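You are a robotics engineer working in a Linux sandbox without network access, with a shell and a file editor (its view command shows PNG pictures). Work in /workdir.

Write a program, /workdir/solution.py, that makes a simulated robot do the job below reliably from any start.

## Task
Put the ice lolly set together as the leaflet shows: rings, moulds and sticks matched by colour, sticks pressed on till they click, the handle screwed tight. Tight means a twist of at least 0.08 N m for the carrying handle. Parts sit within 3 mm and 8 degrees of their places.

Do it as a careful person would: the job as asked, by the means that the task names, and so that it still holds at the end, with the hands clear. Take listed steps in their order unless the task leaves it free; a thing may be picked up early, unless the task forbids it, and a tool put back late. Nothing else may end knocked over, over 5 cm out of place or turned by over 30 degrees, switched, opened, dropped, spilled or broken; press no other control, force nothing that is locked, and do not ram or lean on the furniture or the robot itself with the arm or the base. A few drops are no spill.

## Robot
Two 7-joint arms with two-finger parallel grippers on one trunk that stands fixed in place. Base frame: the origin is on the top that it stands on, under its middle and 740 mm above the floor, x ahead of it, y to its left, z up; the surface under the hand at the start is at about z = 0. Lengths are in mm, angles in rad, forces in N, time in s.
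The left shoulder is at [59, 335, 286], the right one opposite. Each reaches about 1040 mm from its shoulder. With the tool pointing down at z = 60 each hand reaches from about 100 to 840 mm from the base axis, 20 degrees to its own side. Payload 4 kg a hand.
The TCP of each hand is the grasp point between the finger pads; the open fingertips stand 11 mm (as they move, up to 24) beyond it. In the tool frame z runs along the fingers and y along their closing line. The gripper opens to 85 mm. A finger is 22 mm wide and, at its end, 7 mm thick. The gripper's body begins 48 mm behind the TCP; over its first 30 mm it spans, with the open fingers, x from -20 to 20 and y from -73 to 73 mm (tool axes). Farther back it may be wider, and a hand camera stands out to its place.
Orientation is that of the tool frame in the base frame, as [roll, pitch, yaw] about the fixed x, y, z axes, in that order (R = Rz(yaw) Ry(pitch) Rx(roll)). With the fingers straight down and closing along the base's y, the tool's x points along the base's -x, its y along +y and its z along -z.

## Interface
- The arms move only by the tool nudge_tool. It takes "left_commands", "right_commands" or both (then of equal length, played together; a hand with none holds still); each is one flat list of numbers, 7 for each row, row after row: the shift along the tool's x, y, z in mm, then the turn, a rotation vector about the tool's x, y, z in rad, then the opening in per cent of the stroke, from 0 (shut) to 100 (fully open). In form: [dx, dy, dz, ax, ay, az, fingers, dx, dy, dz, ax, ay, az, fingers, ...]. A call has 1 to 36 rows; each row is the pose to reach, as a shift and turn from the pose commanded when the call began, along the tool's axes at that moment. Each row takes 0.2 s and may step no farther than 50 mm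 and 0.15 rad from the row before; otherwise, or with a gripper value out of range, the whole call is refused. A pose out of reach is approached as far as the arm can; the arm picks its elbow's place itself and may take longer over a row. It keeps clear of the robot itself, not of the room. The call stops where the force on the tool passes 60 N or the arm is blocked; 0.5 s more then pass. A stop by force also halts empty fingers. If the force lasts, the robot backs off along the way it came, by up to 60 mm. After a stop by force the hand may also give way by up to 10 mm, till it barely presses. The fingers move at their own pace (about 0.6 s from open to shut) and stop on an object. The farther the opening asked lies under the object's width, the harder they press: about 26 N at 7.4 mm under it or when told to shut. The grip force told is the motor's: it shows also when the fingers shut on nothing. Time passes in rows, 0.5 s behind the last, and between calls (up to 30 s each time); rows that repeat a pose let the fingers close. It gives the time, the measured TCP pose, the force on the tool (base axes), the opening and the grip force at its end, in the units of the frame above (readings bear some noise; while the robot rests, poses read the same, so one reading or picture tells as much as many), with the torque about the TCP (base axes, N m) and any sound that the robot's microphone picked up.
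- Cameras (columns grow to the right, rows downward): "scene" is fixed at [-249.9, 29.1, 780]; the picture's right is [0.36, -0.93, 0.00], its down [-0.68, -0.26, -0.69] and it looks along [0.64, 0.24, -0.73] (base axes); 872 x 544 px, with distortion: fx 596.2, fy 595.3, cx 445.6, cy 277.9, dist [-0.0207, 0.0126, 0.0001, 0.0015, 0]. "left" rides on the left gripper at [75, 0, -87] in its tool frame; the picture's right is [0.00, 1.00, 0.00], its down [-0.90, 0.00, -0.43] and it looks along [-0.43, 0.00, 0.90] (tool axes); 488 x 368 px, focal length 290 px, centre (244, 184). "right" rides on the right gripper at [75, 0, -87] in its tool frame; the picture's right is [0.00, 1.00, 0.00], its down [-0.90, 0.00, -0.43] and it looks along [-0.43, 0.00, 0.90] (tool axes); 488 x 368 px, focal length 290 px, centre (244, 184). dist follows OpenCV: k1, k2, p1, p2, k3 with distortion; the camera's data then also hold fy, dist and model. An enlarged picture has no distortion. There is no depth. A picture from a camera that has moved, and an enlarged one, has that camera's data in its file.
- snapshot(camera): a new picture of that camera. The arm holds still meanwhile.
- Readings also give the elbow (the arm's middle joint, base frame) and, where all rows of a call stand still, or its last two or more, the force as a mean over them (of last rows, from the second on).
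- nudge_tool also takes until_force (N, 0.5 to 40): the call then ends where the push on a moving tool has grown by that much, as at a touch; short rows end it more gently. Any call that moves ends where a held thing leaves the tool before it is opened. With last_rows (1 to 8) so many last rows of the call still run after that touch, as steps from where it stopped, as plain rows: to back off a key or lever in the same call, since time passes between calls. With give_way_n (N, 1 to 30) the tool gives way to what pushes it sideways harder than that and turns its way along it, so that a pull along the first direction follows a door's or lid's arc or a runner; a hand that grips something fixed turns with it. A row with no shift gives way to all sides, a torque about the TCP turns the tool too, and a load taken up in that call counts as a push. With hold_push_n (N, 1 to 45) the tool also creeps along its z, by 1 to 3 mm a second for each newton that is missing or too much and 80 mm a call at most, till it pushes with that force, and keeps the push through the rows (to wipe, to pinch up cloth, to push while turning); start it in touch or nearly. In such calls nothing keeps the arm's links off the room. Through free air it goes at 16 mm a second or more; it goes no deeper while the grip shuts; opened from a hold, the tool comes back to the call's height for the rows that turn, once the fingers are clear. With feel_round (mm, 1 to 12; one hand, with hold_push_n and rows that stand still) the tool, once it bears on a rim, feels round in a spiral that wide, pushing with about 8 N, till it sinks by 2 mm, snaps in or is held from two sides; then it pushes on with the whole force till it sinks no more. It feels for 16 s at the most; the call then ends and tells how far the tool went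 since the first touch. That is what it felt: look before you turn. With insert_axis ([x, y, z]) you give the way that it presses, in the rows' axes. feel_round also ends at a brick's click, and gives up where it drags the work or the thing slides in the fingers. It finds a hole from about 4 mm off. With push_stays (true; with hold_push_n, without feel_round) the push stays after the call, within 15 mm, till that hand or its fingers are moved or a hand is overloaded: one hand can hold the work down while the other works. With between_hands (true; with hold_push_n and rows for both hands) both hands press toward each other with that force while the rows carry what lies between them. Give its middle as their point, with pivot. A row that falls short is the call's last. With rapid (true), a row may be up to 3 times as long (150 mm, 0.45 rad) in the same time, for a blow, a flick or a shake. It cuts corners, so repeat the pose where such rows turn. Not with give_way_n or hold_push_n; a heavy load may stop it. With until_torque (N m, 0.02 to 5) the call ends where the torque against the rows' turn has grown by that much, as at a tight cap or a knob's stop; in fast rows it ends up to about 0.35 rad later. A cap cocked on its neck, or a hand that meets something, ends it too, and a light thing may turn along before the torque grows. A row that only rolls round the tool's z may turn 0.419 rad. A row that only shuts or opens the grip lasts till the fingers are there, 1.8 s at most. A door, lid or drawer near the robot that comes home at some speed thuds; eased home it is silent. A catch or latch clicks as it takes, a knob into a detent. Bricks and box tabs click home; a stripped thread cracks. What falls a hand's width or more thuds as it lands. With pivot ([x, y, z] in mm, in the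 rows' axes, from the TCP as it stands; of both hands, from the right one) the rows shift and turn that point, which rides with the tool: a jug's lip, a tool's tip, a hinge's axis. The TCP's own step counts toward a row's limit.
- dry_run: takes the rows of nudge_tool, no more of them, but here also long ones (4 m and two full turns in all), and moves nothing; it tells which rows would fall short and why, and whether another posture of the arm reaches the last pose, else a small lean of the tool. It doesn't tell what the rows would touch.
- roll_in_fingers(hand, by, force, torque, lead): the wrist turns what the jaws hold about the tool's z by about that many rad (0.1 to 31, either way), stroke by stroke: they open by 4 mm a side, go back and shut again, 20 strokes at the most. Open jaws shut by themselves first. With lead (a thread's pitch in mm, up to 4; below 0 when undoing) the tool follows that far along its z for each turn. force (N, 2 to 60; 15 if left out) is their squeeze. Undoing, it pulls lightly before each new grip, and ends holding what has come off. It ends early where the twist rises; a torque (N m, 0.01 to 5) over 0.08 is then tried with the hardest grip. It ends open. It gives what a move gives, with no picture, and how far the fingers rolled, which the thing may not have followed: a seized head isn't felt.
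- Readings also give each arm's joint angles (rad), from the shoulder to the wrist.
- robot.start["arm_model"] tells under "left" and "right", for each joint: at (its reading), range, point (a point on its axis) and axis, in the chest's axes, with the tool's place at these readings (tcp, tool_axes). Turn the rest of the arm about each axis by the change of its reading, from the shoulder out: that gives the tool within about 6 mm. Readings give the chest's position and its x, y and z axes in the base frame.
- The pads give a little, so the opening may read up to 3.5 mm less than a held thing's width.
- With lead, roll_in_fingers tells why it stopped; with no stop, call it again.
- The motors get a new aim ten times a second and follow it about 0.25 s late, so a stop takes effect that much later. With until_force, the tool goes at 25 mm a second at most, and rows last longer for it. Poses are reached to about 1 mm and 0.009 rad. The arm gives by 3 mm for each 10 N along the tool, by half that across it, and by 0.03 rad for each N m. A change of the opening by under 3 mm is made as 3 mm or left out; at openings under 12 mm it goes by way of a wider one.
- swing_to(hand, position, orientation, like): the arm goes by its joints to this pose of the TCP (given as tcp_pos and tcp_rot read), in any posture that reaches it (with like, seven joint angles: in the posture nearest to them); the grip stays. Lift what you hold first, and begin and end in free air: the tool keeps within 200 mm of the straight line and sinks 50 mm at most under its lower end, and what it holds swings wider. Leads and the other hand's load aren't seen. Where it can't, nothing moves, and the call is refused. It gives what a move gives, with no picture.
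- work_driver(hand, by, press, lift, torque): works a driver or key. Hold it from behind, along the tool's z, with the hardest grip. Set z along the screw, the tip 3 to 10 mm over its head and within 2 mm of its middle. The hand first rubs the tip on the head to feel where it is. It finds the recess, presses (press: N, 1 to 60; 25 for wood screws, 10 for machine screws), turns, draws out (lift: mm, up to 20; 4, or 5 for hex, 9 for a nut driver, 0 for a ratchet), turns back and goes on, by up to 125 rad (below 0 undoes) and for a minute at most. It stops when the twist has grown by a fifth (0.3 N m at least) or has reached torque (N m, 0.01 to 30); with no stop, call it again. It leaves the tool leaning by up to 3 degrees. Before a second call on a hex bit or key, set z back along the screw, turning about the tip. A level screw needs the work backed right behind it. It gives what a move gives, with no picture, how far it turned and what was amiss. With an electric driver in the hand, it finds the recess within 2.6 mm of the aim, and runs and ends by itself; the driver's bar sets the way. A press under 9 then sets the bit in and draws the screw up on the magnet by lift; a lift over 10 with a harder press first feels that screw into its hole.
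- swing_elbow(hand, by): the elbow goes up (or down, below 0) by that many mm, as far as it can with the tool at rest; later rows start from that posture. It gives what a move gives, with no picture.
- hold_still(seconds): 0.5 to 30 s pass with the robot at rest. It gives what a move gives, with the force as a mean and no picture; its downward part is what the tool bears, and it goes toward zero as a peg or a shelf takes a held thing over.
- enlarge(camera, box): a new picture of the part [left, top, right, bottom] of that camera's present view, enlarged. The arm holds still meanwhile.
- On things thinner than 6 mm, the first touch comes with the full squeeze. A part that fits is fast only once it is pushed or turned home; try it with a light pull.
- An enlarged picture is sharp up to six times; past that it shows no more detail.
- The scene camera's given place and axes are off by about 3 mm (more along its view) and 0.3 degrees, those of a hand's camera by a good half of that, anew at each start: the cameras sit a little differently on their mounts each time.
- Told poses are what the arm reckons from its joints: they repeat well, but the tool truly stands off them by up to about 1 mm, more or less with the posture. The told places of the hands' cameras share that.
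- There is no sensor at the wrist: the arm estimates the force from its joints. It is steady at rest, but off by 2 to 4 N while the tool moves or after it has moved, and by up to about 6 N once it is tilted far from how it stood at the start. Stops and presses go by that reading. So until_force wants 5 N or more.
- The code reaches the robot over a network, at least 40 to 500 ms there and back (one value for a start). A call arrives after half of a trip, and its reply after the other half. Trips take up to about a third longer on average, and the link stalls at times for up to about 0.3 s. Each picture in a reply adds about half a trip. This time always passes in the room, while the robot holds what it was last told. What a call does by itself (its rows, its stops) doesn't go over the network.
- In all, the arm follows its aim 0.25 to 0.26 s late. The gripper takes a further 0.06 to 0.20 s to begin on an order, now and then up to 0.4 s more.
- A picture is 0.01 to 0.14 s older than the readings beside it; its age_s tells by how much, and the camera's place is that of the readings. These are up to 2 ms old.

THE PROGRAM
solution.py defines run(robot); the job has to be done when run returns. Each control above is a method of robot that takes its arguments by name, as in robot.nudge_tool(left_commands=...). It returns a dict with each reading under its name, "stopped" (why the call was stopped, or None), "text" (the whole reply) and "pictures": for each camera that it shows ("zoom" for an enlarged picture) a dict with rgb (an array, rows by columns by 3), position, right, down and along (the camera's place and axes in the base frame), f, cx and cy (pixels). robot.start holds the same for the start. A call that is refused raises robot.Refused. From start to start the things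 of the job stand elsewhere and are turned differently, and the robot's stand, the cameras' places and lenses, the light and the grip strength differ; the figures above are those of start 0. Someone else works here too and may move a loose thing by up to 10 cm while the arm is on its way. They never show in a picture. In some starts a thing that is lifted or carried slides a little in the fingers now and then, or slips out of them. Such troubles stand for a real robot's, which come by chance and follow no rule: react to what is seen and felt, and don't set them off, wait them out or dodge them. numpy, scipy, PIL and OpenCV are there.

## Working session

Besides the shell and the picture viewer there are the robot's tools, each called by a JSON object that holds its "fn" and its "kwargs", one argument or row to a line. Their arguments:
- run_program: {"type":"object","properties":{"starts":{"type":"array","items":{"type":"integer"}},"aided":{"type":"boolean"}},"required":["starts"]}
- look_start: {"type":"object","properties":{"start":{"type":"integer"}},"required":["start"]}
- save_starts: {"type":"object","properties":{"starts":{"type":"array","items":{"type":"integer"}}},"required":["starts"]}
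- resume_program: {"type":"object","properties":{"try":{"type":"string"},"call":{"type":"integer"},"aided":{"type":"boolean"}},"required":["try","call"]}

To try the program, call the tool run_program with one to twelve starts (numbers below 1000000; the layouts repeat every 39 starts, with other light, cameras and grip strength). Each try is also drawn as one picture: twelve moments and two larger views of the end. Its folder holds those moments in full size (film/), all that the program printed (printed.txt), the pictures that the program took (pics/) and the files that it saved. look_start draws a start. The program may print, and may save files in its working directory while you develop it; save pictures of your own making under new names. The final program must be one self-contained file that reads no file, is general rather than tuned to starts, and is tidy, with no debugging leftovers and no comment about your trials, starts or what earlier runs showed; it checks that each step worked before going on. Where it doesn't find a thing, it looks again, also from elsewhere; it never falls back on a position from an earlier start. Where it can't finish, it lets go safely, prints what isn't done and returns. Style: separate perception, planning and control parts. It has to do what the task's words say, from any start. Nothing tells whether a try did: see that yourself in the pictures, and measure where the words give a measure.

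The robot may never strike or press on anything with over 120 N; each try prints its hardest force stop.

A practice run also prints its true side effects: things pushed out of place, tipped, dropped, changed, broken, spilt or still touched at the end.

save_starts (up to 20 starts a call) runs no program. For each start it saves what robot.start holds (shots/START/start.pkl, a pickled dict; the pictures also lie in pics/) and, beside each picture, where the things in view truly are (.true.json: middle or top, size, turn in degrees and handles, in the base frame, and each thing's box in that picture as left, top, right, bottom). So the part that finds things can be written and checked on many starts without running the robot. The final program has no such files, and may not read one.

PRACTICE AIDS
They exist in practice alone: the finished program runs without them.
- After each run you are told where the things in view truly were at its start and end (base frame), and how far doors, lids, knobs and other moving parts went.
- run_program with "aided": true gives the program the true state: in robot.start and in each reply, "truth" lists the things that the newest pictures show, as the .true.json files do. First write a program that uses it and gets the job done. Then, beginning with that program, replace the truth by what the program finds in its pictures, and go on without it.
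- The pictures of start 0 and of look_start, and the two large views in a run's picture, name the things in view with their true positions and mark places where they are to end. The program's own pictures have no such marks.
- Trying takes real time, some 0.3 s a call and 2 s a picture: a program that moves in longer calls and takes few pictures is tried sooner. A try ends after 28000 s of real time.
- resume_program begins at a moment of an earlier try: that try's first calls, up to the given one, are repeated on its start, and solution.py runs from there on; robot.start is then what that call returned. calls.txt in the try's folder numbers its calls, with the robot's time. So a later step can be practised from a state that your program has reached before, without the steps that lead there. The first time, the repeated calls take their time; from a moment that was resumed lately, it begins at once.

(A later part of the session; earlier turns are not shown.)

{"fn": "run_program", "kwargs": {
  "starts": [0,1,2,3,4,5,6,7,8,9,10,11],
  "aided": true
}}

```text
start 0: the program ran to its end; ended at 71 s after 35 calls; force stops 0; side effects: none; picture: runs/011_start0/film.png
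truly, at the start (base frame, mm): lolly stand middle [352.0, 284.0, 22.0], turned -135.0 degrees; lolly mould middle [448.0, 362.0, 39.0], turned -19.0 degrees; lolly mould middle [496.0, 496.0, 47.0], turned -135.0 degrees; lolly mould middle [544.0, 346.0, 47.0], turned -135.0 degrees; lolly mould middle [392.0, 520.0, 17.0], turned -144.0 degrees; lolly mould middle [595.0, 397.0, 47.0], turned -135.0 degrees; lolly mould middle [545.0, 446.0, 47.0], turned -135.0 degrees; lolly stick middle [100.0, 104.0, 31.0], turned -140.0 degrees; lolly stick middle [251.0, 53.0, 59.0], turned -135.0 degrees; lolly stick middle [255.0, 217.0, 23.0], turned 16.0 degrees; lolly stick middle [301.0, 102.0, 59.0], turned -135.0 degrees; lolly stick middle [105.0, 216.0, 18.0], turned -149.0 degrees; lolly stick middle [202.0, 102.0, 59.0], turned -135.0 degrees; carrying handle middle [167.0, 30.0, 17.0], turned -179.0 degrees; lolly leaflet middle [543.0, 71.0, 133.0], turned -136.0 degrees; mould board middle [520.0, 421.0, 12.0], turned -135.0 degrees
truly, at the end (base frame, mm): lolly stand middle [352.0, 284.0, 22.0], turned -135.0 degrees; lolly mould middle [448.0, 362.0, 39.0], turned -19.0 degrees; lolly mould middle [496.0, 496.0, 47.0], turned -135.0 degrees; lolly mould middle [544.0, 346.0, 47.0], turned -135.0 degrees; lolly mould middle [392.0, 520.0, 17.0], turned -144.0 degrees; lolly mould middle [595.0, 397.0, 47.0], turned -135.0 degrees; lolly mould middle [545.0, 446.0, 47.0], turned -135.0 degrees; lolly stick middle [100.0, 104.0, 31.0], turned -140.0 degrees; lolly stick middle [251.0, 53.0, 59.0], turned -135.0 degrees; lolly stick middle [255.0, 217.0, 23.0], turned 16.0 degrees; lolly stick middle [301.0, 102.0, 59.0], turned -135.0 degrees; lolly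 stick middle [105.0, 216.0, 18.0], turned -149.0 degrees; lolly stick middle [202.0, 102.0, 59.0], turned -135.0 degrees; carrying handle middle [167.0, 30.0, 17.0], turned -179.0 degrees; stick board middle [202.0, 102.0, 30.0], turned -135.0 degrees; lolly leaflet middle [543.0, 71.0, 133.0], turned -136.0 degrees

start 1: the program ran to its end; ended at 53 s after 35 calls; force stops 0; side effects: none; picture: runs/011_start1/film.png
truly, at the start (base frame, mm): lolly stand middle [352.0, 355.0, 22.0], turned -135.0 degrees; lolly mould middle [482.0, 472.0, 47.0], turned -131.0 degrees; lolly mould middle [476.0, 572.0, 47.0], turned -131.0 degrees; lolly mould middle [536.0, 426.0, 47.0], turned -131.0 degrees; lolly mould middle [429.0, 517.0, 47.0], turned -131.0 degrees; lolly mould middle [582.0, 481.0, 47.0], turned -131.0 degrees; lolly mould middle [529.0, 526.0, 47.0], turned -131.0 degrees; lolly stick middle [152.0, 223.0, 59.0], turned -135.0 degrees; lolly stick middle [279.0, 95.0, 57.0], turned -138.0 degrees; lolly stick middle [251.0, 223.0, 59.0], turned -135.0 degrees; lolly stick middle [346.0, 192.0, 23.0], turned 103.0 degrees; lolly stick middle [228.0, 350.0, 23.0], turned -26.0 degrees; lolly stick middle [202.0, 173.0, 59.0], turned -135.0 degrees; carrying handle middle [108.0, 93.0, 18.0], turned 168.0 degrees; mould board middle [506.0, 499.0, 12.0], turned -131.0 degrees; stick board middle [202.0, 173.0, 30.0], turned -135.0 degrees
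truly, at the end (base frame, mm): lolly stand middle [352.0, 355.0, 22.0], turned -135.0 degrees; lolly mould middle [482.0, 472.0, 47.0], turned -131.0 degrees; lolly mould middle [476.0, 572.0, 47.0], turned -131.0 degrees; lolly mould middle [536.0, 426.0, 47.0], turned -131.0 degrees; lolly mould middle [429.0, 517.0, 47.0], turned -131.0 degrees; lolly mould middle [582.0, 481.0, 47.0], turned -131.0 degrees; lolly mould middle [529.0, 526.0, 47.0], turned -131.0 degrees; lolly stick middle [152.0, 223.0, 59.0], turned -135.0 degrees; lolly stick middle [279.0, 95.0, 57.0], turned -138.0 degrees; lolly stick middle [251.0, 223.0, 59.0], turned -135.0 degrees; lolly stick middle [346.0, 192.0, 23.0], turned 103.0 degrees; lolly stick middle [228.0, 350.0, 23.0], turned -26.0 degrees; lolly stick middle [202.0, 173.0, 59.0], turned -135.0 degrees; carrying handle middle [108.0, 93.0, 18.0], turned 168.0 degrees; stick board middle [202.0, 173.0, 30.0], turned -135.0 degrees

start 2: the program ran to its end; ended at 58 s after 35 calls; force stops 0; side effects: none; picture: runs/011_start2/film.png
truly, at the start (base frame, mm): lolly stand middle [351.0, 384.0, 22.0], turned 40.0 degrees; lolly mould middle [490.0, 472.0, 47.0], turned -147.0 degrees; lolly mould middle [436.0, 593.0, 39.0], turned -128.0 degrees; lolly mould middle [545.0, 350.0, 39.0], turned 135.0 degrees; lolly mould middle [451.0, 531.0, 47.0], turned -147.0 degrees; lolly mould middle [651.0, 479.0, 39.0], turned -122.0 degrees; lolly mould middle [550.0, 511.0, 47.0], turned -147.0 degrees; lolly stick middle [152.0, 223.0, 59.0], turned -135.0 degrees; lolly stick middle [224.0, 69.0, 31.0], turned -138.0 degrees; lolly stick middle [251.0, 223.0, 59.0], turned -135.0 degrees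; lolly stick middle [398.0, 128.0, 23.0], turned -58.0 degrees; lolly stick middle [258.0, 322.0, 23.0], turned 57.0 degrees; lolly stick middle [202.0, 173.0, 59.0], turned -135.0 degrees; carrying handle middle [159.0, 98.0, 17.0], turned -139.0 degrees; lolly leaflet middle [534.0, 113.0, 133.0], turned -131.0 degrees; mould board middle [520.0, 491.0, 12.0], turned -147.0 degrees
truly, at the end (base frame, mm): lolly stand middle [351.0, 384.0, 22.0], turned 40.0 degrees; lolly mould middle [490.0, 472.0, 47.0], turned -147.0 degrees; lolly mould middle [436.0, 593.0, 39.0], turned -128.0 degrees; lolly mould middle [545.0, 350.0, 39.0], turned 135.0 degrees; lolly mould middle [451.0, 531.0, 47.0], turned -147.0 degrees; lolly mould middle [651.0, 479.0, 39.0], turned -122.0 degrees; lolly mould middle [550.0, 511.0, 47.0], turned -147.0 degrees; lolly stick middle [152.0, 223.0, 59.0], turned -135.0 degrees; lolly stick middle [224.0, 69.0, 31.0], turned -138.0 degrees; lolly stick middle [251.0, 223.0, 59.0], turned -135.0 degrees; lolly stick middle [398.0, 128.0, 23.0], turned -58.0 degrees; lolly stick middle [258.0, 322.0, 23.0], turned 57.0 degrees; lolly stick middle [202.0, 173.0, 59.0], turned -135.0 degrees; carrying handle middle [159.0, 98.0, 17.0], turned -139.0 degrees; stick board middle [202.0, 173.0, 30.0], turned -135.0 degrees; lolly leaflet middle [534.0, 113.0, 133.0], turned -131.0 degrees

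start 3: the program ran to its end; ended at 55 s after 35 calls; force stops 0; side effects: none; picture: runs/011_start3/film.png
truly, at the start (base frame, mm): lolly stand middle [258.0, 84.0, 22.0], turned 7.0 degrees; lolly mould middle [320.0, 279.0, 47.0], turned -90.0 degrees; lolly mould middle [250.0, 351.0, 47.0], turned -90.0 degrees; lolly mould middle [390.0, 279.0, 47.0], turned -90.0 degrees; lolly mould middle [189.0, 298.0, 39.0], turned 176.0 degrees; lolly mould middle [390.0, 351.0, 47.0], turned -90.0 degrees; lolly mould middle [320.0, 351.0, 47.0], turned -90.0 degrees; lolly stick middle [250.0, -135.0, 59.0], turned -90.0 degrees; lolly stick middle [387.0, -158.0, 58.0], turned -108.0 degrees; lolly stick middle [320.0, -65.0, 59.0], turned -90.0 degrees; lolly stick middle [390.0, -65.0, 59.0], turned -90.0 degrees; lolly stick middle [145.0, -12.0, 23.0], turned -112.0 degrees; lolly stick middle [320.0, -135.0, 59.0], turned -90.0 degrees; carrying handle middle [361.0, -319.0, 14.0], turned 10.0 degrees; stick board middle [320.0, -135.0, 30.0], turned -90.0 degrees; lolly leaflet middle [578.0, 130.0, 133.0], turned -86.0 degrees
truly, at the end (base frame, mm): lolly stand middle [258.0, 84.0, 22.0], turned 7.0 degrees; lolly mould middle [320.0, 279.0, 47.0], turned -90.0 degrees; lolly mould middle [250.0, 351.0, 47.0], turned -90.0 degrees; lolly mould middle [390.0, 279.0, 47.0], turned -90.0 degrees; lolly mould middle [189.0, 298.0, 39.0], turned 176.0 degrees; lolly mould middle [390.0, 351.0, 47.0], turned -90.0 degrees; lolly mould middle [320.0, 351.0, 47.0], turned -90.0 degrees; lolly stick middle [250.0, -135.0, 59.0], turned -90.0 degrees; lolly stick middle [387.0, -158.0, 58.0], turned -108.0 degrees; lolly stick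 middle [320.0, -65.0, 59.0], turned -90.0 degrees; lolly stick middle [390.0, -65.0, 59.0], turned -90.0 degrees; lolly stick middle [145.0, -12.0, 23.0], turned -112.0 degrees; lolly stick middle [320.0, -135.0, 59.0], turned -90.0 degrees; carrying handle middle [361.0, -319.0, 14.0], turned 10.0 degrees; stick board middle [320.0, -135.0, 30.0], turned -90.0 degrees

start 4: the program ran to its end; ended at 53 s after 35 calls; force stops 0; side effects: none; picture: runs/011_start4/film.png
truly, at the start (base frame, mm): lolly stand middle [340.0, 284.0, 22.0], turned -129.0 degrees; lolly mould middle [494.0, 395.0, 47.0], turned -135.0 degrees; lolly mould middle [496.0, 496.0, 47.0], turned -135.0 degrees; lolly mould middle [544.0, 346.0, 47.0], turned -135.0 degrees; lolly mould middle [445.0, 445.0, 47.0], turned -135.0 degrees; lolly mould middle [595.0, 397.0, 47.0], turned -135.0 degrees; lolly mould middle [545.0, 446.0, 47.0], turned -135.0 degrees; lolly stick middle [152.0, 152.0, 59.0], turned -135.0 degrees; lolly stick middle [251.0, 53.0, 59.0], turned -135.0 degrees; lolly stick middle [251.0, 152.0, 59.0], turned -135.0 degrees; lolly stick middle [301.0, 102.0, 59.0], turned -135.0 degrees; lolly stick middle [210.0, 252.0, 23.0], turned -14.0 degrees; lolly stick middle [202.0, 102.0, 59.0], turned -135.0 degrees; carrying handle middle [185.0, 21.0, 22.0], turned 95.0 degrees; lolly leaflet middle [517.0, 67.0, 133.0], turned -136.0 degrees; stick board middle [202.0, 102.0, 30.0], turned -135.0 degrees
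truly, at the end (base frame, mm): lolly stand middle [340.0, 284.0, 22.0], turned -129.0 degrees; lolly mould middle [494.0, 395.0, 47.0], turned -135.0 degrees; lolly mould middle [496.0, 496.0, 47.0], turned -135.0 degrees; lolly mould middle [544.0, 346.0, 47.0], turned -135.0 degrees; lolly mould middle [445.0, 445.0, 47.0], turned -135.0 degrees; lolly mould middle [595.0, 397.0, 47.0], turned -135.0 degrees; lolly mould middle [545.0, 446.0, 47.0], turned -135.0 degrees; lolly stick middle [152.0, 152.0, 59.0], turned -135.0 degrees; lolly stick middle [251.0, 53.0, 59.0], turned -135.0 degrees; lolly stick middle [251.0, 152.0, 59.0], turned -135.0 degrees; lolly stick middle [301.0, 102.0, 59.0], turned -135.0 degrees; lolly stick middle [210.0, 252.0, 23.0], turned -14.0 degrees; lolly stick middle [202.0, 102.0, 59.0], turned -135.0 degrees; carrying handle middle [185.0, 21.0, 22.0], turned 95.0 degrees; stick board middle [202.0, 102.0, 30.0], turned -135.0 degrees; lolly leaflet middle [517.0, 67.0, 133.0], turned -136.0 degrees

start 5: the program ran to its end; ended at 56 s after 35 calls; force stops 0; side effects: none; picture: runs/011_start5/film.png
truly, at the start (base frame, mm): lolly stand middle [265.0, 287.0, 22.0], turned -129.0 degrees; lolly mould middle [424.0, 395.0, 47.0], turned -135.0 degrees; lolly mould middle [345.0, 503.0, 39.0], turned 7.0 degrees; lolly mould middle [473.0, 346.0, 47.0], turned -135.0 degrees; lolly mould middle [309.0, 434.0, 39.0], turned 39.0 degrees; lolly mould middle [524.0, 397.0, 47.0], turned -135.0 degrees; lolly mould middle [475.0, 446.0, 47.0], turned -135.0 degrees; lolly stick middle [81.0, 152.0, 59.0], turned -135.0 degrees; lolly stick middle [180.0, 53.0, 59.0], turned -135.0 degrees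; lolly stick middle [180.0, 152.0, 59.0], turned -135.0 degrees; lolly stick middle [320.0, 138.0, 23.0], turned 134.0 degrees; lolly stick middle [101.0, 220.0, 58.0], turned 50.0 degrees; lolly stick middle [131.0, 103.0, 59.0], turned -135.0 degrees; carrying handle middle [84.0, 56.0, 74.0], turned -135.0 degrees; lolly leaflet middle [500.0, 65.0, 133.0], turned -135.0 degrees; mould board middle [449.0, 421.0, 12.0], turned -135.0 degrees
truly, at the end (base frame, mm): lolly stand middle [265.0, 287.0, 22.0], turned -129.0 degrees; lolly mould middle [424.0, 395.0, 47.0], turned -135.0 degrees; lolly mould middle [345.0, 503.0, 39.0], turned 7.0 degrees; lolly mould middle [473.0, 346.0, 47.0], turned -135.0 degrees; lolly mould middle [309.0, 434.0, 39.0], turned 39.0 degrees; lolly mould middle [524.0, 397.0, 47.0], turned -135.0 degrees; lolly mould middle [475.0, 446.0, 47.0], turned -135.0 degrees; lolly stick middle [81.0, 152.0, 59.0], turned -135.0 degrees; lolly stick middle [180.0, 53.0, 59.0], turned -135.0 degrees; lolly stick middle [180.0, 152.0, 59.0], turned -135.0 degrees; lolly stick middle [320.0, 138.0, 23.0], turned 134.0 degrees; lolly stick middle [101.0, 220.0, 58.0], turned 50.0 degrees; lolly stick middle [131.0, 103.0, 59.0], turned -135.0 degrees; carrying handle middle [84.0, 56.0, 74.0], turned -135.0 degrees; stick board middle [131.0, 103.0, 30.0], turned -135.0 degrees; lolly leaflet middle [500.0, 65.0, 133.0], turned -135.0 degrees

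start 6: the program ran to its end; ended at 59 s after 35 calls; force stops 0; side effects: none; picture: runs/011_start6/film.png
truly, at the start (base frame, mm): lolly stand middle [395.0, 260.0, 22.0], turned 126.0 degrees; lolly mould middle [494.0, 395.0, 47.0], turned -135.0 degrees; lolly mould middle [496.0, 496.0, 47.0], turned -135.0 degrees; lolly mould middle [544.0, 346.0, 47.0], turned -135.0 degrees; lolly mould middle [360.0, 449.0, 39.0], turned 145.0 degrees; lolly mould middle [595.0, 397.0, 47.0], turned -135.0 degrees; lolly mould middle [545.0, 446.0, 47.0], turned -135.0 degrees; lolly stick middle [152.0, 152.0, 59.0], turned -135.0 degrees; lolly stick middle [243.0, 24.0, 57.0], turned 26.0 degrees; lolly stick middle [260.0, 251.0, 18.0], turned -19.0 degrees; lolly stick middle [301.0, 102.0, 59.0], turned -135.0 degrees; lolly stick middle [102.0, 239.0, 23.0], turned -157.0 degrees; lolly stick middle [202.0, 102.0, 59.0], turned -135.0 degrees; carrying handle middle [136.0, 111.0, 21.0], turned 134.0 degrees; lolly leaflet middle [517.0, 48.0, 133.0], turned -133.0 degrees; mould board middle [520.0, 421.0, 12.0], turned -135.0 degrees
truly, at the end (base frame, mm): lolly stand middle [395.0, 260.0, 22.0], turned 126.0 degrees; lolly mould middle [494.0, 395.0, 47.0], turned -135.0 degrees; lolly mould middle [496.0, 496.0, 47.0], turned -135.0 degrees; lolly mould middle [544.0, 346.0, 47.0], turned -135.0 degrees; lolly mould middle [360.0, 449.0, 39.0], turned 145.0 degrees; lolly mould middle [595.0, 397.0, 47.0], turned -135.0 degrees; lolly mould middle [545.0, 446.0, 47.0], turned -135.0 degrees; lolly stick middle [152.0, 152.0, 59.0], turned -135.0 degrees; lolly stick middle [243.0, 24.0, 57.0], turned 26.0 degrees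; lolly stick middle [260.0, 251.0, 18.0], turned -19.0 degrees; lolly stick middle [301.0, 102.0, 59.0], turned -135.0 degrees; lolly stick middle [102.0, 239.0, 23.0], turned -157.0 degrees; lolly stick middle [202.0, 102.0, 59.0], turned -135.0 degrees; carrying handle middle [136.0, 111.0, 21.0], turned 134.0 degrees; stick board middle [202.0, 102.0, 30.0], turned -135.0 degrees; lolly leaflet middle [517.0, 48.0, 133.0], turned -133.0 degrees

start 7: the program ran to its end; ended at 64 s after 35 calls; force stops 0; side effects: none; picture: runs/011_start7/film.png
truly, at the start (base frame, mm): lolly stand middle [358.0, 299.0, 22.0], turned -134.0 degrees; lolly mould middle [494.0, 395.0, 47.0], turned -135.0 degrees; lolly mould middle [496.0, 496.0, 47.0], turned -135.0 degrees; lolly mould middle [544.0, 346.0, 47.0], turned -135.0 degrees; lolly mould middle [409.0, 539.0, 17.0], turned -133.0 degrees; lolly mould middle [595.0, 397.0, 47.0], turned -135.0 degrees; lolly mould middle [545.0, 446.0, 47.0], turned -135.0 degrees; lolly stick middle [152.0, 152.0, 59.0], turned -135.0 degrees; lolly stick middle [244.0, -18.0, 31.0], turned -76.0 degrees; lolly stick middle [251.0, 152.0, 59.0], turned -135.0 degrees; lolly stick middle [301.0, 102.0, 59.0], turned -135.0 degrees; lolly stick middle [121.0, 246.0, 18.0], turned 111.0 degrees; lolly stick middle [202.0, 102.0, 59.0], turned -135.0 degrees; carrying handle middle [134.0, -16.0, 18.0], turned -165.0 degrees; mould board middle [520.0, 421.0, 12.0], turned -135.0 degrees; lolly leaflet middle [560.0, 83.0, 133.0], turned -136.0 degrees
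truly, at the end (base frame, mm): lolly stand middle [358.0, 299.0, 22.0], turned -134.0 degrees; lolly mould middle [494.0, 395.0, 47.0], turned -135.0 degrees; lolly mould middle [496.0, 496.0, 47.0], turned -135.0 degrees; lolly mould middle [544.0, 346.0, 47.0], turned -135.0 degrees; lolly mould middle [409.0, 539.0, 17.0], turned -133.0 degrees; lolly mould middle [595.0, 397.0, 47.0], turned -135.0 degrees; lolly mould middle [545.0, 446.0, 47.0], turned -135.0 degrees; lolly stick middle [152.0, 152.0, 59.0], turned -135.0 degrees; lolly stick middle [244.0, -18.0, 31.0], turned -76.0 degrees; lolly stick middle [251.0, 152.0, 59.0], turned -135.0 degrees; lolly stick middle [301.0, 102.0, 59.0], turned -135.0 degrees; lolly stick middle [121.0, 246.0, 18.0], turned 111.0 degrees; lolly stick middle [202.0, 102.0, 59.0], turned -135.0 degrees; carrying handle middle [134.0, -16.0, 18.0], turned -165.0 degrees; stick board middle [202.0, 102.0, 30.0], turned -135.0 degrees; lolly leaflet middle [560.0, 83.0, 133.0], turned -136.0 degrees

start 8: the program ran to its end; ended at 59 s after 35 calls; force stops 0; side effects: none; picture: runs/011_start8/film.png
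truly, at the start (base frame, mm): lolly stand middle [388.0, 320.0, 22.0], turned -135.0 degrees; lolly mould middle [530.0, 431.0, 47.0], turned -135.0 degrees; lolly mould middle [531.0, 531.0, 47.0], turned -135.0 degrees; lolly mould middle [579.0, 381.0, 47.0], turned -135.0 degrees; lolly mould middle [385.0, 514.0, 17.0], turned -119.0 degrees; lolly mould middle [630.0, 432.0, 47.0], turned -135.0 degrees; lolly mould middle [581.0, 481.0, 47.0], turned -135.0 degrees; lolly stick middle [169.0, 170.0, 57.0], turned 48.0 degrees; lolly stick middle [248.0, 31.0, 31.0], turned -51.0 degrees; lolly stick middle [317.0, 237.0, 17.0], turned 73.0 degrees; lolly stick middle [445.0, 106.0, 23.0], turned -22.0 degrees; lolly stick middle [282.0, 329.0, 23.0], turned -48.0 degrees; lolly stick middle [201.0, 90.0, 31.0], turned -86.0 degrees; carrying handle middle [179.0, 1.0, 13.0], turned -134.0 degrees; lolly leaflet middle [591.0, 88.0, 133.0], turned -137.0 degrees; stick board middle [237.0, 138.0, 30.0], turned -135.0 degrees
truly, at the end (base frame, mm): lolly stand middle [388.0, 320.0, 22.0], turned -135.0 degrees; lolly mould middle [530.0, 431.0, 47.0], turned -135.0 degrees; lolly mould middle [531.0, 531.0, 47.0], turned -135.0 degrees; lolly mould middle [579.0, 381.0, 47.0], turned -135.0 degrees; lolly mould middle [385.0, 514.0, 17.0], turned -119.0 degrees; lolly mould middle [630.0, 432.0, 47.0], turned -135.0 degrees; lolly mould middle [581.0, 481.0, 47.0], turned -135.0 degrees; lolly stick middle [169.0, 170.0, 57.0], turned 48.0 degrees; lolly stick middle [248.0, 31.0, 31.0], turned -51.0 degrees; lolly stick middle [317.0, 237.0, 17.0], turned 73.0 degrees; lolly stick middle [445.0, 106.0, 23.0], turned -22.0 degrees; lolly stick middle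 [282.0, 329.0, 23.0], turned -48.0 degrees; lolly stick middle [201.0, 90.0, 31.0], turned -86.0 degrees; carrying handle middle [179.0, 1.0, 13.0], turned -134.0 degrees; stick board middle [237.0, 138.0, 30.0], turned -135.0 degrees

start 9: the program ran to its end; ended at 61 s after 35 calls; force stops 0; side effects: none; picture: runs/011_start9/film.png
truly, at the start (base frame, mm): lolly stand middle [347.0, 301.0, 22.0], turned -117.0 degrees; lolly mould middle [494.0, 395.0, 47.0], turned -135.0 degrees; lolly mould middle [458.0, 580.0, 17.0], turned 11.0 degrees; lolly mould middle [549.0, 229.0, 17.0], turned 159.0 degrees; lolly mould middle [445.0, 445.0, 47.0], turned -135.0 degrees; lolly mould middle [643.0, 329.0, 22.0], turned -180.0 degrees; lolly mould middle [545.0, 446.0, 47.0], turned -135.0 degrees; lolly stick middle [125.0, 115.0, 31.0], turned -11.0 degrees; lolly stick middle [225.0, 2.0, 31.0], turned -167.0 degrees; lolly stick middle [251.0, 152.0, 59.0], turned -135.0 degrees; lolly stick middle [462.0, -46.0, 18.0], turned -22.0 degrees; lolly stick middle [202.0, 201.0, 59.0], turned -135.0 degrees; lolly stick middle [202.0, 102.0, 59.0], turned -135.0 degrees; carrying handle middle [145.0, 32.0, 18.0], turned 157.0 degrees; mould board middle [520.0, 421.0, 12.0], turned -135.0 degrees; stick board middle [202.0, 102.0, 30.0], turned -135.0 degrees
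truly, at the end (base frame, mm): lolly stand middle [347.0, 301.0, 22.0], turned -117.0 degrees; lolly mould middle [494.0, 395.0, 47.0], turned -135.0 degrees; lolly mould middle [458.0, 580.0, 17.0], turned 11.0 degrees; lolly mould middle [549.0, 229.0, 17.0], turned 159.0 degrees; lolly mould middle [445.0, 445.0, 47.0], turned -135.0 degrees; lolly mould middle [643.0, 329.0, 22.0], turned -180.0 degrees; lolly mould middle [545.0, 446.0, 47.0], turned -135.0 degrees; lolly stick middle [125.0, 115.0, 31.0], turned -11.0 degrees; lolly stick middle [225.0, 2.0, 31.0], turned -167.0 degrees; lolly stick middle [251.0, 152.0, 59.0], turned -135.0 degrees; lolly stick middle [462.0, -46.0, 18.0], turned -22.0 degrees; lolly stick middle [202.0, 201.0, 59.0], turned -135.0 degrees; lolly stick middle [202.0, 102.0, 59.0], turned -135.0 degrees; carrying handle middle [145.0, 32.0, 18.0], turned 157.0 degrees; stick board middle [202.0, 102.0, 30.0], turned -135.0 degrees

start 10: the program ran to its end; ended at 64 s after 35 calls; force stops 0; side effects: none; picture: runs/011_start10/film.png
truly, at the start (base frame, mm): lolly stand middle [352.0, 355.0, 22.0], turned -135.0 degrees; lolly mould middle [494.0, 466.0, 47.0], turned -135.0 degrees; lolly mould middle [496.0, 566.0, 47.0], turned -135.0 degrees; lolly mould middle [544.0, 416.0, 47.0], turned -135.0 degrees; lolly mould middle [445.0, 515.0, 47.0], turned -135.0 degrees; lolly mould middle [595.0, 467.0, 47.0], turned -135.0 degrees; lolly mould middle [545.0, 517.0, 47.0], turned -135.0 degrees; lolly stick middle [152.0, 223.0, 59.0], turned -135.0 degrees; lolly stick middle [251.0, 124.0, 59.0], turned -135.0 degrees; lolly stick middle [301.0, 208.0, 57.0], turned 20.0 degrees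; lolly stick middle [397.0, 205.0, 23.0], turned 52.0 degrees; lolly stick middle [249.0, 340.0, 23.0], turned 41.0 degrees; lolly stick middle [202.0, 173.0, 59.0], turned -135.0 degrees; carrying handle middle [128.0, 113.0, 17.0], turned -113.0 degrees; lolly leaflet middle [573.0, 135.0, 133.0], turned -135.0 degrees; stick board middle [202.0, 173.0, 30.0], turned -135.0 degrees
truly, at the end (base frame, mm): lolly stand middle [352.0, 355.0, 22.0], turned -135.0 degrees; lolly mould middle [494.0, 466.0, 47.0], turned -135.0 degrees; lolly mould middle [496.0, 566.0, 47.0], turned -135.0 degrees; lolly mould middle [544.0, 416.0, 47.0], turned -135.0 degrees; lolly mould middle [445.0, 515.0, 47.0], turned -135.0 degrees; lolly mould middle [595.0, 467.0, 47.0], turned -135.0 degrees; lolly mould middle [545.0, 517.0, 47.0], turned -135.0 degrees; lolly stick middle [152.0, 223.0, 59.0], turned -135.0 degrees; lolly stick middle [251.0, 124.0, 59.0], turned -135.0 degrees; lolly stick middle [301.0, 208.0, 57.0], turned 20.0 degrees; lolly stick middle [397.0, 205.0, 23.0], turned 52.0 degrees; lolly stick middle [249.0, 340.0, 23.0], turned 41.0 degrees; lolly stick middle [202.0, 173.0, 59.0], turned -135.0 degrees; carrying handle middle [128.0, 113.0, 17.0], turned -113.0 degrees; stick board middle [202.0, 173.0, 30.0], turned -135.0 degrees

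start 11: the program ran to its end; ended at 56 s after 35 calls; force stops 0; side effects: none; picture: runs/011_start11/film.png
truly, at the start (base frame, mm): lolly stand middle [322.0, 288.0, 22.0], turned -129.0 degrees; lolly mould middle [494.0, 395.0, 47.0], turned -135.0 degrees; lolly mould middle [496.0, 496.0, 47.0], turned -135.0 degrees; lolly mould middle [544.0, 346.0, 47.0], turned -135.0 degrees; lolly mould middle [385.0, 471.0, 39.0], turned -172.0 degrees; lolly mould middle [595.0, 397.0, 47.0], turned -135.0 degrees; lolly mould middle [545.0, 446.0, 47.0], turned -135.0 degrees; lolly stick middle [110.0, 132.0, 31.0], turned -95.0 degrees; lolly stick middle [251.0, 53.0, 59.0], turned -135.0 degrees; lolly stick middle [251.0, 152.0, 59.0], turned -135.0 degrees; lolly stick middle [301.0, 102.0, 59.0], turned -135.0 degrees; lolly stick middle [171.0, 187.0, 55.0], turned 124.0 degrees; lolly stick middle [202.0, 102.0, 59.0], turned -135.0 degrees; carrying handle middle [132.0, -9.0, 18.0], turned -162.0 degrees; mould board middle [520.0, 421.0, 12.0], turned -135.0 degrees; lolly leaflet middle [587.0, 136.0, 133.0], turned -138.0 degrees
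truly, at the end (base frame, mm): lolly stand middle [322.0, 288.0, 22.0], turned -129.0 degrees; lolly mould middle [494.0, 395.0, 47.0], turned -135.0 degrees; lolly mould middle [496.0, 496.0, 47.0], turned -135.0 degrees; lolly mould middle [544.0, 346.0, 47.0], turned -135.0 degrees; lolly mould middle [385.0, 471.0, 39.0], turned -172.0 degrees; lolly mould middle [595.0, 397.0, 47.0], turned -135.0 degrees; lolly mould middle [545.0, 446.0, 47.0], turned -135.0 degrees; lolly stick middle [110.0, 132.0, 31.0], turned -95.0 degrees; lolly stick middle [251.0, 53.0, 59.0], turned -135.0 degrees; lolly stick middle [251.0, 152.0, 59.0], turned -135.0 degrees; lolly stick middle [301.0, 102.0, 59.0], turned -135.0 degrees; lolly stick middle [171.0, 187.0, 55.0], turned 124.0 degrees; lolly stick middle [202.0, 102.0, 59.0], turned -135.0 degrees; carrying handle middle [132.0, -9.0, 18.0], turned -162.0 degrees; stick board middle [202.0, 103.0, 30.0], turned -135.0 degrees
```

```bash
cd /workdir && ls -la . src dev runs | head -100 && cat src/00_head.py src/10_shapes.py
```

```text
.:
total 60
drwxr-xr-x  9 agent agent  4096 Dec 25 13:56 .
drwxr-xr-x 22 root  root   4096 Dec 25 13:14 ..
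drwxr-xr-x  2 agent agent  4096 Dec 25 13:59 dev
drwxr-xr-x  2 agent agent  4096 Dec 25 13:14 pics
drwxr-xr-x 22 agent agent  4096 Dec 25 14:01 runs
drwxr-xr-x 41 agent agent  4096 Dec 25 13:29 shots
-rw-r--r--  1 agent agent 22725 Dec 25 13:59 solution.py
drwxr-xr-x  2 agent agent  4096 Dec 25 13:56 src
drwxr-xr-x  3 agent agent  4096 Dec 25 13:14 start0
drwxr-xr-x  2 agent agent  4096 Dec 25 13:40 v

dev:
total 64
drwxr-xr-x 2 agent agent  4096 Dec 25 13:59 .
drwxr-xr-x 9 agent agent  4096 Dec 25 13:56 ..
-rw-r--r-- 1 agent agent 21500 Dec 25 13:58 base.py
-rw-r--r-- 1 agent agent  1372 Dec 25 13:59 cover.py
-rw-r--r-- 1 agent agent  2661 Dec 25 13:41 explib.py
-rw-r--r-- 1 agent agent  1274 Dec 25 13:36 grip.py
-rw-r--r-- 1 agent agent   472 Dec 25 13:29 mont.py
-rw-r--r-- 1 agent agent   884 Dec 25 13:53 ortho.py
-rw-r--r-- 1 agent agent  1549 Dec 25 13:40 prof.py
-rw-r--r-- 1 agent agent   827 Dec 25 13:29 summ.py
-rw-r--r-- 1 agent agent  1225 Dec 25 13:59 survey_exp.py

runs:
total 88
drwxr-xr-x 22 agent agent 4096 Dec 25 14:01 .
drwxr-xr-x  9 agent agent 4096 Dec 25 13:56 ..
drwxr-xr-x  3 agent agent 4096 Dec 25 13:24 002_start1
drwxr-xr-x  4 agent agent 4096 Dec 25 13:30 004_start5
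drwxr-xr-x  4 agent agent 4096 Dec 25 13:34 005_start5
drwxr-xr-x  4 agent agent 4096 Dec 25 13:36 006_start7
drwxr-xr-x  4 agent agent 4096 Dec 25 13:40 007_start5
drwxr-xr-x  4 agent agent 4096 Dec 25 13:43 008_start37
drwxr-xr-x  4 agent agent 4096 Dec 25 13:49 009_start37
drwxr-xr-x  4 agent agent 4096 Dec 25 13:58 010_start8
drwxr-xr-x  4 agent agent 4096 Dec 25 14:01 011_start0
drwxr-xr-x  4 agent agent 4096 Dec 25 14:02 011_start1
drwxr-xr-x  4 agent agent 4096 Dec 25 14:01 011_start10
drwxr-xr-x  4 agent agent 4096 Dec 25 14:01 011_start11
drwxr-xr-x  4 agent agent 4096 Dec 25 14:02 011_start2
drwxr-xr-x  4 agent agent 4096 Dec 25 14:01 011_start3
drwxr-xr-x  4 agent agent 4096 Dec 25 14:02 011_start4
drwxr-xr-x  4 agent agent 4096 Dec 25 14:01 011_start5
drwxr-xr-x  4 agent agent 4096 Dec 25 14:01 011_start6
drwxr-xr-x  4 agent agent 4096 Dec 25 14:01 011_start7
drwxr-xr-x  4 agent agent 4096 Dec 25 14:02 011_start8
drwxr-xr-x  4 agent agent 4096 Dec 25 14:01 011_start9

src:
total 40
drwxr-xr-x 2 agent agent 4096 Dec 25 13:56 .
drwxr-xr-x 9 agent agent 4096 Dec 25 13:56 ..
-rw-r--r-- 1 agent agent 5599 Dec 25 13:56 00_head.py
-rw-r--r-- 1 agent agent 5794 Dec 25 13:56 10_shapes.py
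-rw-r--r-- 1 agent agent 5619 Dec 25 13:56 40_kin.py
-rw-r--r-- 1 agent agent 4488 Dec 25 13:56 60_arm.py
"""Puts the ice lolly set together: moulds into the rings, sticks onto the moulds, handle onto the stud.

The file runs from the bottom layer up: geometry, shapes, perception, planning, control, the job.
Lengths are in mm, angles in rad, forces in N, torques in N m; places are in the robot's base frame.
"""
import itertools
from dataclasses import dataclass, field, replace

import cv2
import numpy as np
from scipy import ndimage, optimize
from scipy.spatial.transform import Rotation

HANDS = ("left", "right")
COLOURS = ("blue", "green", "red")
X, Y, UP = np.eye(3)


# ======================================================================================
# Geometry
# ======================================================================================

def norm(v):
    return np.linalg.norm(v, axis=-1)


def unit(v):
    v = np.asarray(v, float)
    return v / np.maximum(norm(v), 1e-9)[..., None]


def wrap(angle):
    return (angle + np.pi) % (2 * np.pi) - np.pi


def heading(angle):
    """Level unit vector(s) at this angle from the base's x."""
    return np.stack([np.cos(angle), np.sin(angle), np.zeros_like(angle, dtype=float)], -1)


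def turn(axis, angle):
    """Rotation matrices about one unit axis, for one angle or an array of them."""
    k = np.array([[0, -axis[2], axis[1]], [axis[2], 0, -axis[0]], [-axis[1], axis[0], 0]], float)
    angle = np.asarray(angle, float)[..., None, None]
    return np.eye(3) + np.sin(angle) * k + (1 - np.cos(angle)) * (k @ k)


def from_rotvec(v):
    return Rotation.from_rotvec(v).as_matrix()


def to_rotvec(rot):
    return Rotation.from_matrix(rot).as_rotvec()


def angle_between(a, b):
    return float(np.arccos(np.clip(unit(a) @ unit(b), -1, 1)))


def rotation_onto(a, b):
    """The smallest rotation that takes direction a to direction b."""
    return from_rotvec(unit(np.cross(a, b)) * angle_between(a, b))


def frame_about(axis):
    """A frame whose z is this axis and whose y is level."""
    side = np.cross(UP, axis)
    side = unit(side) if norm(side) > 1e-3 else Y
    return np.column_stack([np.cross(side, axis), side, axis])


def pointing_down(yaw):
    """Tool axes with the fingers straight down and the camera's side towards this yaw."""
    return np.column_stack([heading(yaw), np.cross(-UP, heading(yaw)), -UP])


@dataclass
class Pose:
    """A place and axes; both may carry a leading batch dimension."""
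    pos: np.ndarray
    rot: np.ndarray

    def __getitem__(self, index):
        return Pose(self.pos[index], self.rot[index])

    def __matmul__(self, other):
        return Pose(self.pos + (self.rot @ other.pos[..., None])[..., 0], self.rot @ other.rot)

    def inverse(self):
        back = np.swapaxes(self.rot, -1, -2)
        return Pose(-(back @ self.pos[..., None])[..., 0], back)

    def apply(self, points):
        """Points (K, 3) given in these axes, in the outer frame: (..., K, 3)."""
        return points @ np.swapaxes(self.rot, -1, -2) + self.pos[..., None, :]

    def shifted(self, by):
        return Pose(self.pos + by, self.rot)

    def backed(self, by):
        """Drawn back along its own z."""
        return Pose(self.pos - by * self.rot[..., 2], self.rot)


class Box:
    def __init__(self, pose, low, high):
        low, high = np.array(low, float), np.array(high, float)
        self.rot, self.half = pose.rot, (high - low) / 2
        self.centre = pose.pos + pose.rot @ (low + self.half)
        self.reach = norm(self.half)

    def distance(self, points):
        over = np.abs((points - self.centre) @ self.rot) - self.half
        return norm(np.maximum(over, 0)) + np.minimum(over.max(-1), 0)


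class Cylinder:
    def __init__(self, start, end, radius):
        start, end = np.array(start, float), np.array(end, float)
        self.centre, self.axis = (start + end) / 2, unit(end - start)
        self.half, self.radius = norm(end - start) / 2, radius
        self.reach = np.hypot(self.half, radius)

    def distance(self, points):
        offset = points - self.centre
        along = offset @ self.axis
        out = np.sqrt(np.maximum((offset * offset).sum(-1) - along * along, 0)) - self.radius
        over = np.abs(along) - self.half
        return np.hypot(np.maximum(out, 0), np.maximum(over, 0)) + np.minimum(np.maximum(out, over), 0)


class Balls:
    """A body given as spheres: rows of x, y, z, radius."""

    def __init__(self, centres, radii):
        self.centres, self.radii = centres, radii
        self.centre = centres.mean(0)
        self.reach = (norm(centres - self.centre) + radii).max()

    def distance(self, points):
        squares = ((points * points).sum(-1)[..., None] - 2 * points @ self.centres.T
                   + (self.centres * self.centres).sum(-1))
        return (np.sqrt(np.maximum(squares, 0)) - self.radii).min(-1)


def gaps(solids, centres, radii, far=60.0):
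    """The gap from each sphere (..., K) to the nearest solid, capped at far."""
    points = centres.reshape(-1, 3)
    sizes = np.broadcast_to(radii, centres.shape[:-1]).ravel()
    gap = np.full(len(points), float(far))
    if len(points):
        low, high = points.min(0), points.max(0)
        squares = (points * points).sum(-1)
        for solid in solids:
            c, reach = solid.centre, solid.reach + far
            if norm(c - np.clip(c, low, high)) > reach + sizes.max():
                continue
            near = np.flatnonzero(squares - 2 * (points @ c) + c @ c < (reach + sizes) ** 2)
            gap[near] = np.minimum(gap[near], solid.distance(points[near]) - sizes[near])
    return gap.reshape(centres.shape[:-1])


# ======================================================================================
# Shapes of the set, its boards and the robot
# ======================================================================================

# Outlines of the turned parts as (height above the foot, radius), from the foot's middle to the top's.
PROFILES = {
    "mould": np.array([(0, 0), (0, 12.7), (1.5, 14.2), (30, 14.2), (62, 17.9), (78, 17.9), (78, 0)], float),
    "stick": np.array([(0, 0), (0, 2.8), (2, 4.25), (49, 4.25), (49, 14.6), (53, 14.6), (53, 20.5), (55.5, 21),
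                       (57.5, 20.4), (58, 7.5), (92, 7.5), (95, 4.6), (95, 0)], float),
    "handle": np.array([(0, 0), (0, 10), (16, 10), (34, 7), (105, 7), (111, 15.6), (127, 15.6), (132, 12),
                        (132, 0)], float),
}
# The same as stacks of cylinders (from, to, radius), for keeping clear of them.
STACKS = {
    "mould": ((0, 34, 14.6), (34, 50, 16.5), (50, 78, 18)),
    "stick": ((0, 49, 4.3), (49, 53, 14.7), (53, 58, 21), (58, 95, 7.5)),
    "handle": ((0, 26, 10), (26, 106, 7.6), (106, 132, 16)),
}
LENGTHS = {kind: profile[-1, 0] for kind, profile in PROFILES.items()}

STAND_RADIUS, STAND_FLOOR = 88.0, 10.0
RING_CIRCLE, RING_RADIUS, RING_BORE, RING_TOP = 60.0, 19.0, 15.0, 36.0
RING_COLOURS = ("red", "green", "blue") * 2       # anticlockwise from the stand's own x
BOSS_TOP, STUD_TOP = 30.0, 44.0
STICK_SEAT = 25.0                                 # a clicked stick's foot above its mould's foot
THREAD_START, THREAD_PITCH = 35.0, 1.25           # the handle's foot as it meets the thread


@dataclass(eq=False)
class Part:
    kind: str
    colour: str
    foot: np.ndarray
    axis: np.ndarray
    support: float = 0.0          # the share of its outline that the pictures bear out

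    @property
    def name(self):
        return "handle" if self.kind == "handle" else f"{self.colour} {self.kind}"

    @property
    def middle(self):
        return self.at(LENGTHS[self.kind] / 2)

    @property
    def top(self):
        return self.at(LENGTHS[self.kind])

    @property
    def pose(self):
        return Pose(self.foot, frame_about(self.axis))

    def at(self, height):
        return self.foot + height * self.axis

    def moved(self, pose):
        return replace(self, foot=pose.pos + pose.rot @ self.foot, axis=pose.rot @ self.axis)

    def offset_from(self, other):
        return max(norm(self.foot - other.foot), norm(self.top - other.top))

    def solids(self):
        return [Cylinder(self.at(low), self.at(high), radius) for low, high, radius in STACKS[self.kind]]

    def balls(self):
        """Spheres that fill the part: their centres and radii."""
        rows = []
        for low, high, radius in STACKS[self.kind]:
            if high - low > radius:
                size = min(radius, (high - low) / 2)
                steps = int((high - low) / radius) + 1
                rows += [(0, 0, s, radius) for s in np.linspace(low + size, high - size, steps)]
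            else:
                size = (high - low) / 2
                rows += [(*((radius - size) * heading(a)[:2]), low + size, size) for a in np.arange(12) * np.pi / 6]
        rows = np.array(rows)
        return self.pose.apply(rows[:, :3]), rows[:, 3]


def flat_pose(x, y, yaw):
    return Pose(np.array([x, y, 0.0]), turn(UP, yaw))


def ring_centres(stand):
    """The middles of the rings' floors."""
    return stand.apply(RING_CIRCLE * heading(np.arange(6) * np.pi / 3) + STAND_FLOOR * UP)


def stand_solids(stand):
    solids = [Cylinder(stand.pos, stand.pos + STAND_FLOOR * UP, STAND_RADIUS),
              Cylinder(stand.pos, stand.pos + BOSS_TOP * UP, 12), Cylinder(stand.pos, stand.pos + STUD_TOP * UP, 4)]
    return solids + [Cylinder(c, c + (RING_TOP - STAND_FLOOR) * UP, RING_RADIUS) for c in ring_centres(stand)]


ORIGIN = Pose(np.zeros(3), np.eye(3))
# The robot's own fixed parts: the mast between the arms, with its foot and bracket.
MAST = [Cylinder((0, 0, 0), (0, 0, 75), 48), Box(ORIGIN, (-50, -32, 70), (84, 32, 118)),
        Cylinder((0, 0, 100), (-150, 0, 950), 32)]

STROKE = 85.0


def fingertip(width):
    """How far the fingertips stand beyond the TCP at this opening."""
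    return float(np.interp(width, (0, 17, 38, 60, 85), (24, 23.5, 22, 18.5, 11)))


def gripper_balls(width):
    """Spheres that fill the gripper, its camera and the wrist, in the tool frame: centres and radii."""
    tip, pad = fingertip(width), width / 2
    knuckle = np.array([pad + 22, tip - 50])
    crank = np.array([np.interp(width, (0, 38, 85), (53, 60, 62)), np.interp(width, (0, 38, 85), (-63, -73, -87))])
    finger = [(x, pad + 3, tip - 3, 3.3) for x in (-7.7, 0, 7.7)]
    finger += [(x, pad + y, tip - 1, 1.2) for x in (-9.8, 9.8) for y in (1.2, 5.3)]
    finger += [(x, pad + 3, tip - z, 3) for x in (-8, 8) for z in (9, 16, 23, 30)]
    finger += [(x, pad + 7, tip - z, 7) for x in (-3, 3) for z in (12, 22, 32)]
    finger += [(x, pad + 9, tip - 44, 9) for x in (-6, 6)]
    finger += [(x, *(knuckle + (crank - knuckle) * t), 8.5) for x in (-6, 6) for t in (0, 0.33, 0.67, 1)]
    finger += [(x, (pad + 7) * (1 - t) + 13 * t, (tip - 44) * (1 - t) - 78 * t, 8) for x in (-12, 12) for t in (0.25, 0.6)]
    rows = finger + [(x, -y, z, r) for x, y, z, r in finger]
    rows += [(0, 0, -67, 20), (0, -23, -85, 21), (0, 23, -85, 21)]
    rows += [(*(26 * heading(a)[:2]), -115, 15) for a in np.arange(8) * np.pi / 4]
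    rows += [(0, 0, z, 41) for z in (-140, -170, -200, -230)] + [(0, 0, z, 48) for z in (-265, -305)]
    rows += [(-42, 0, -96, 19), (-42, 0, -110, 19), (82, 0, -100, 20), (54, 0, -114, 9)]
    rows += [(62, y, -152, 15) for y in (-33, -11, 11, 33)] + [(42, y, -152, 15) for y in (-33, 33)]
    rows = np.array(rows, float)
    return rows[:, :3], rows[:, 3]
```

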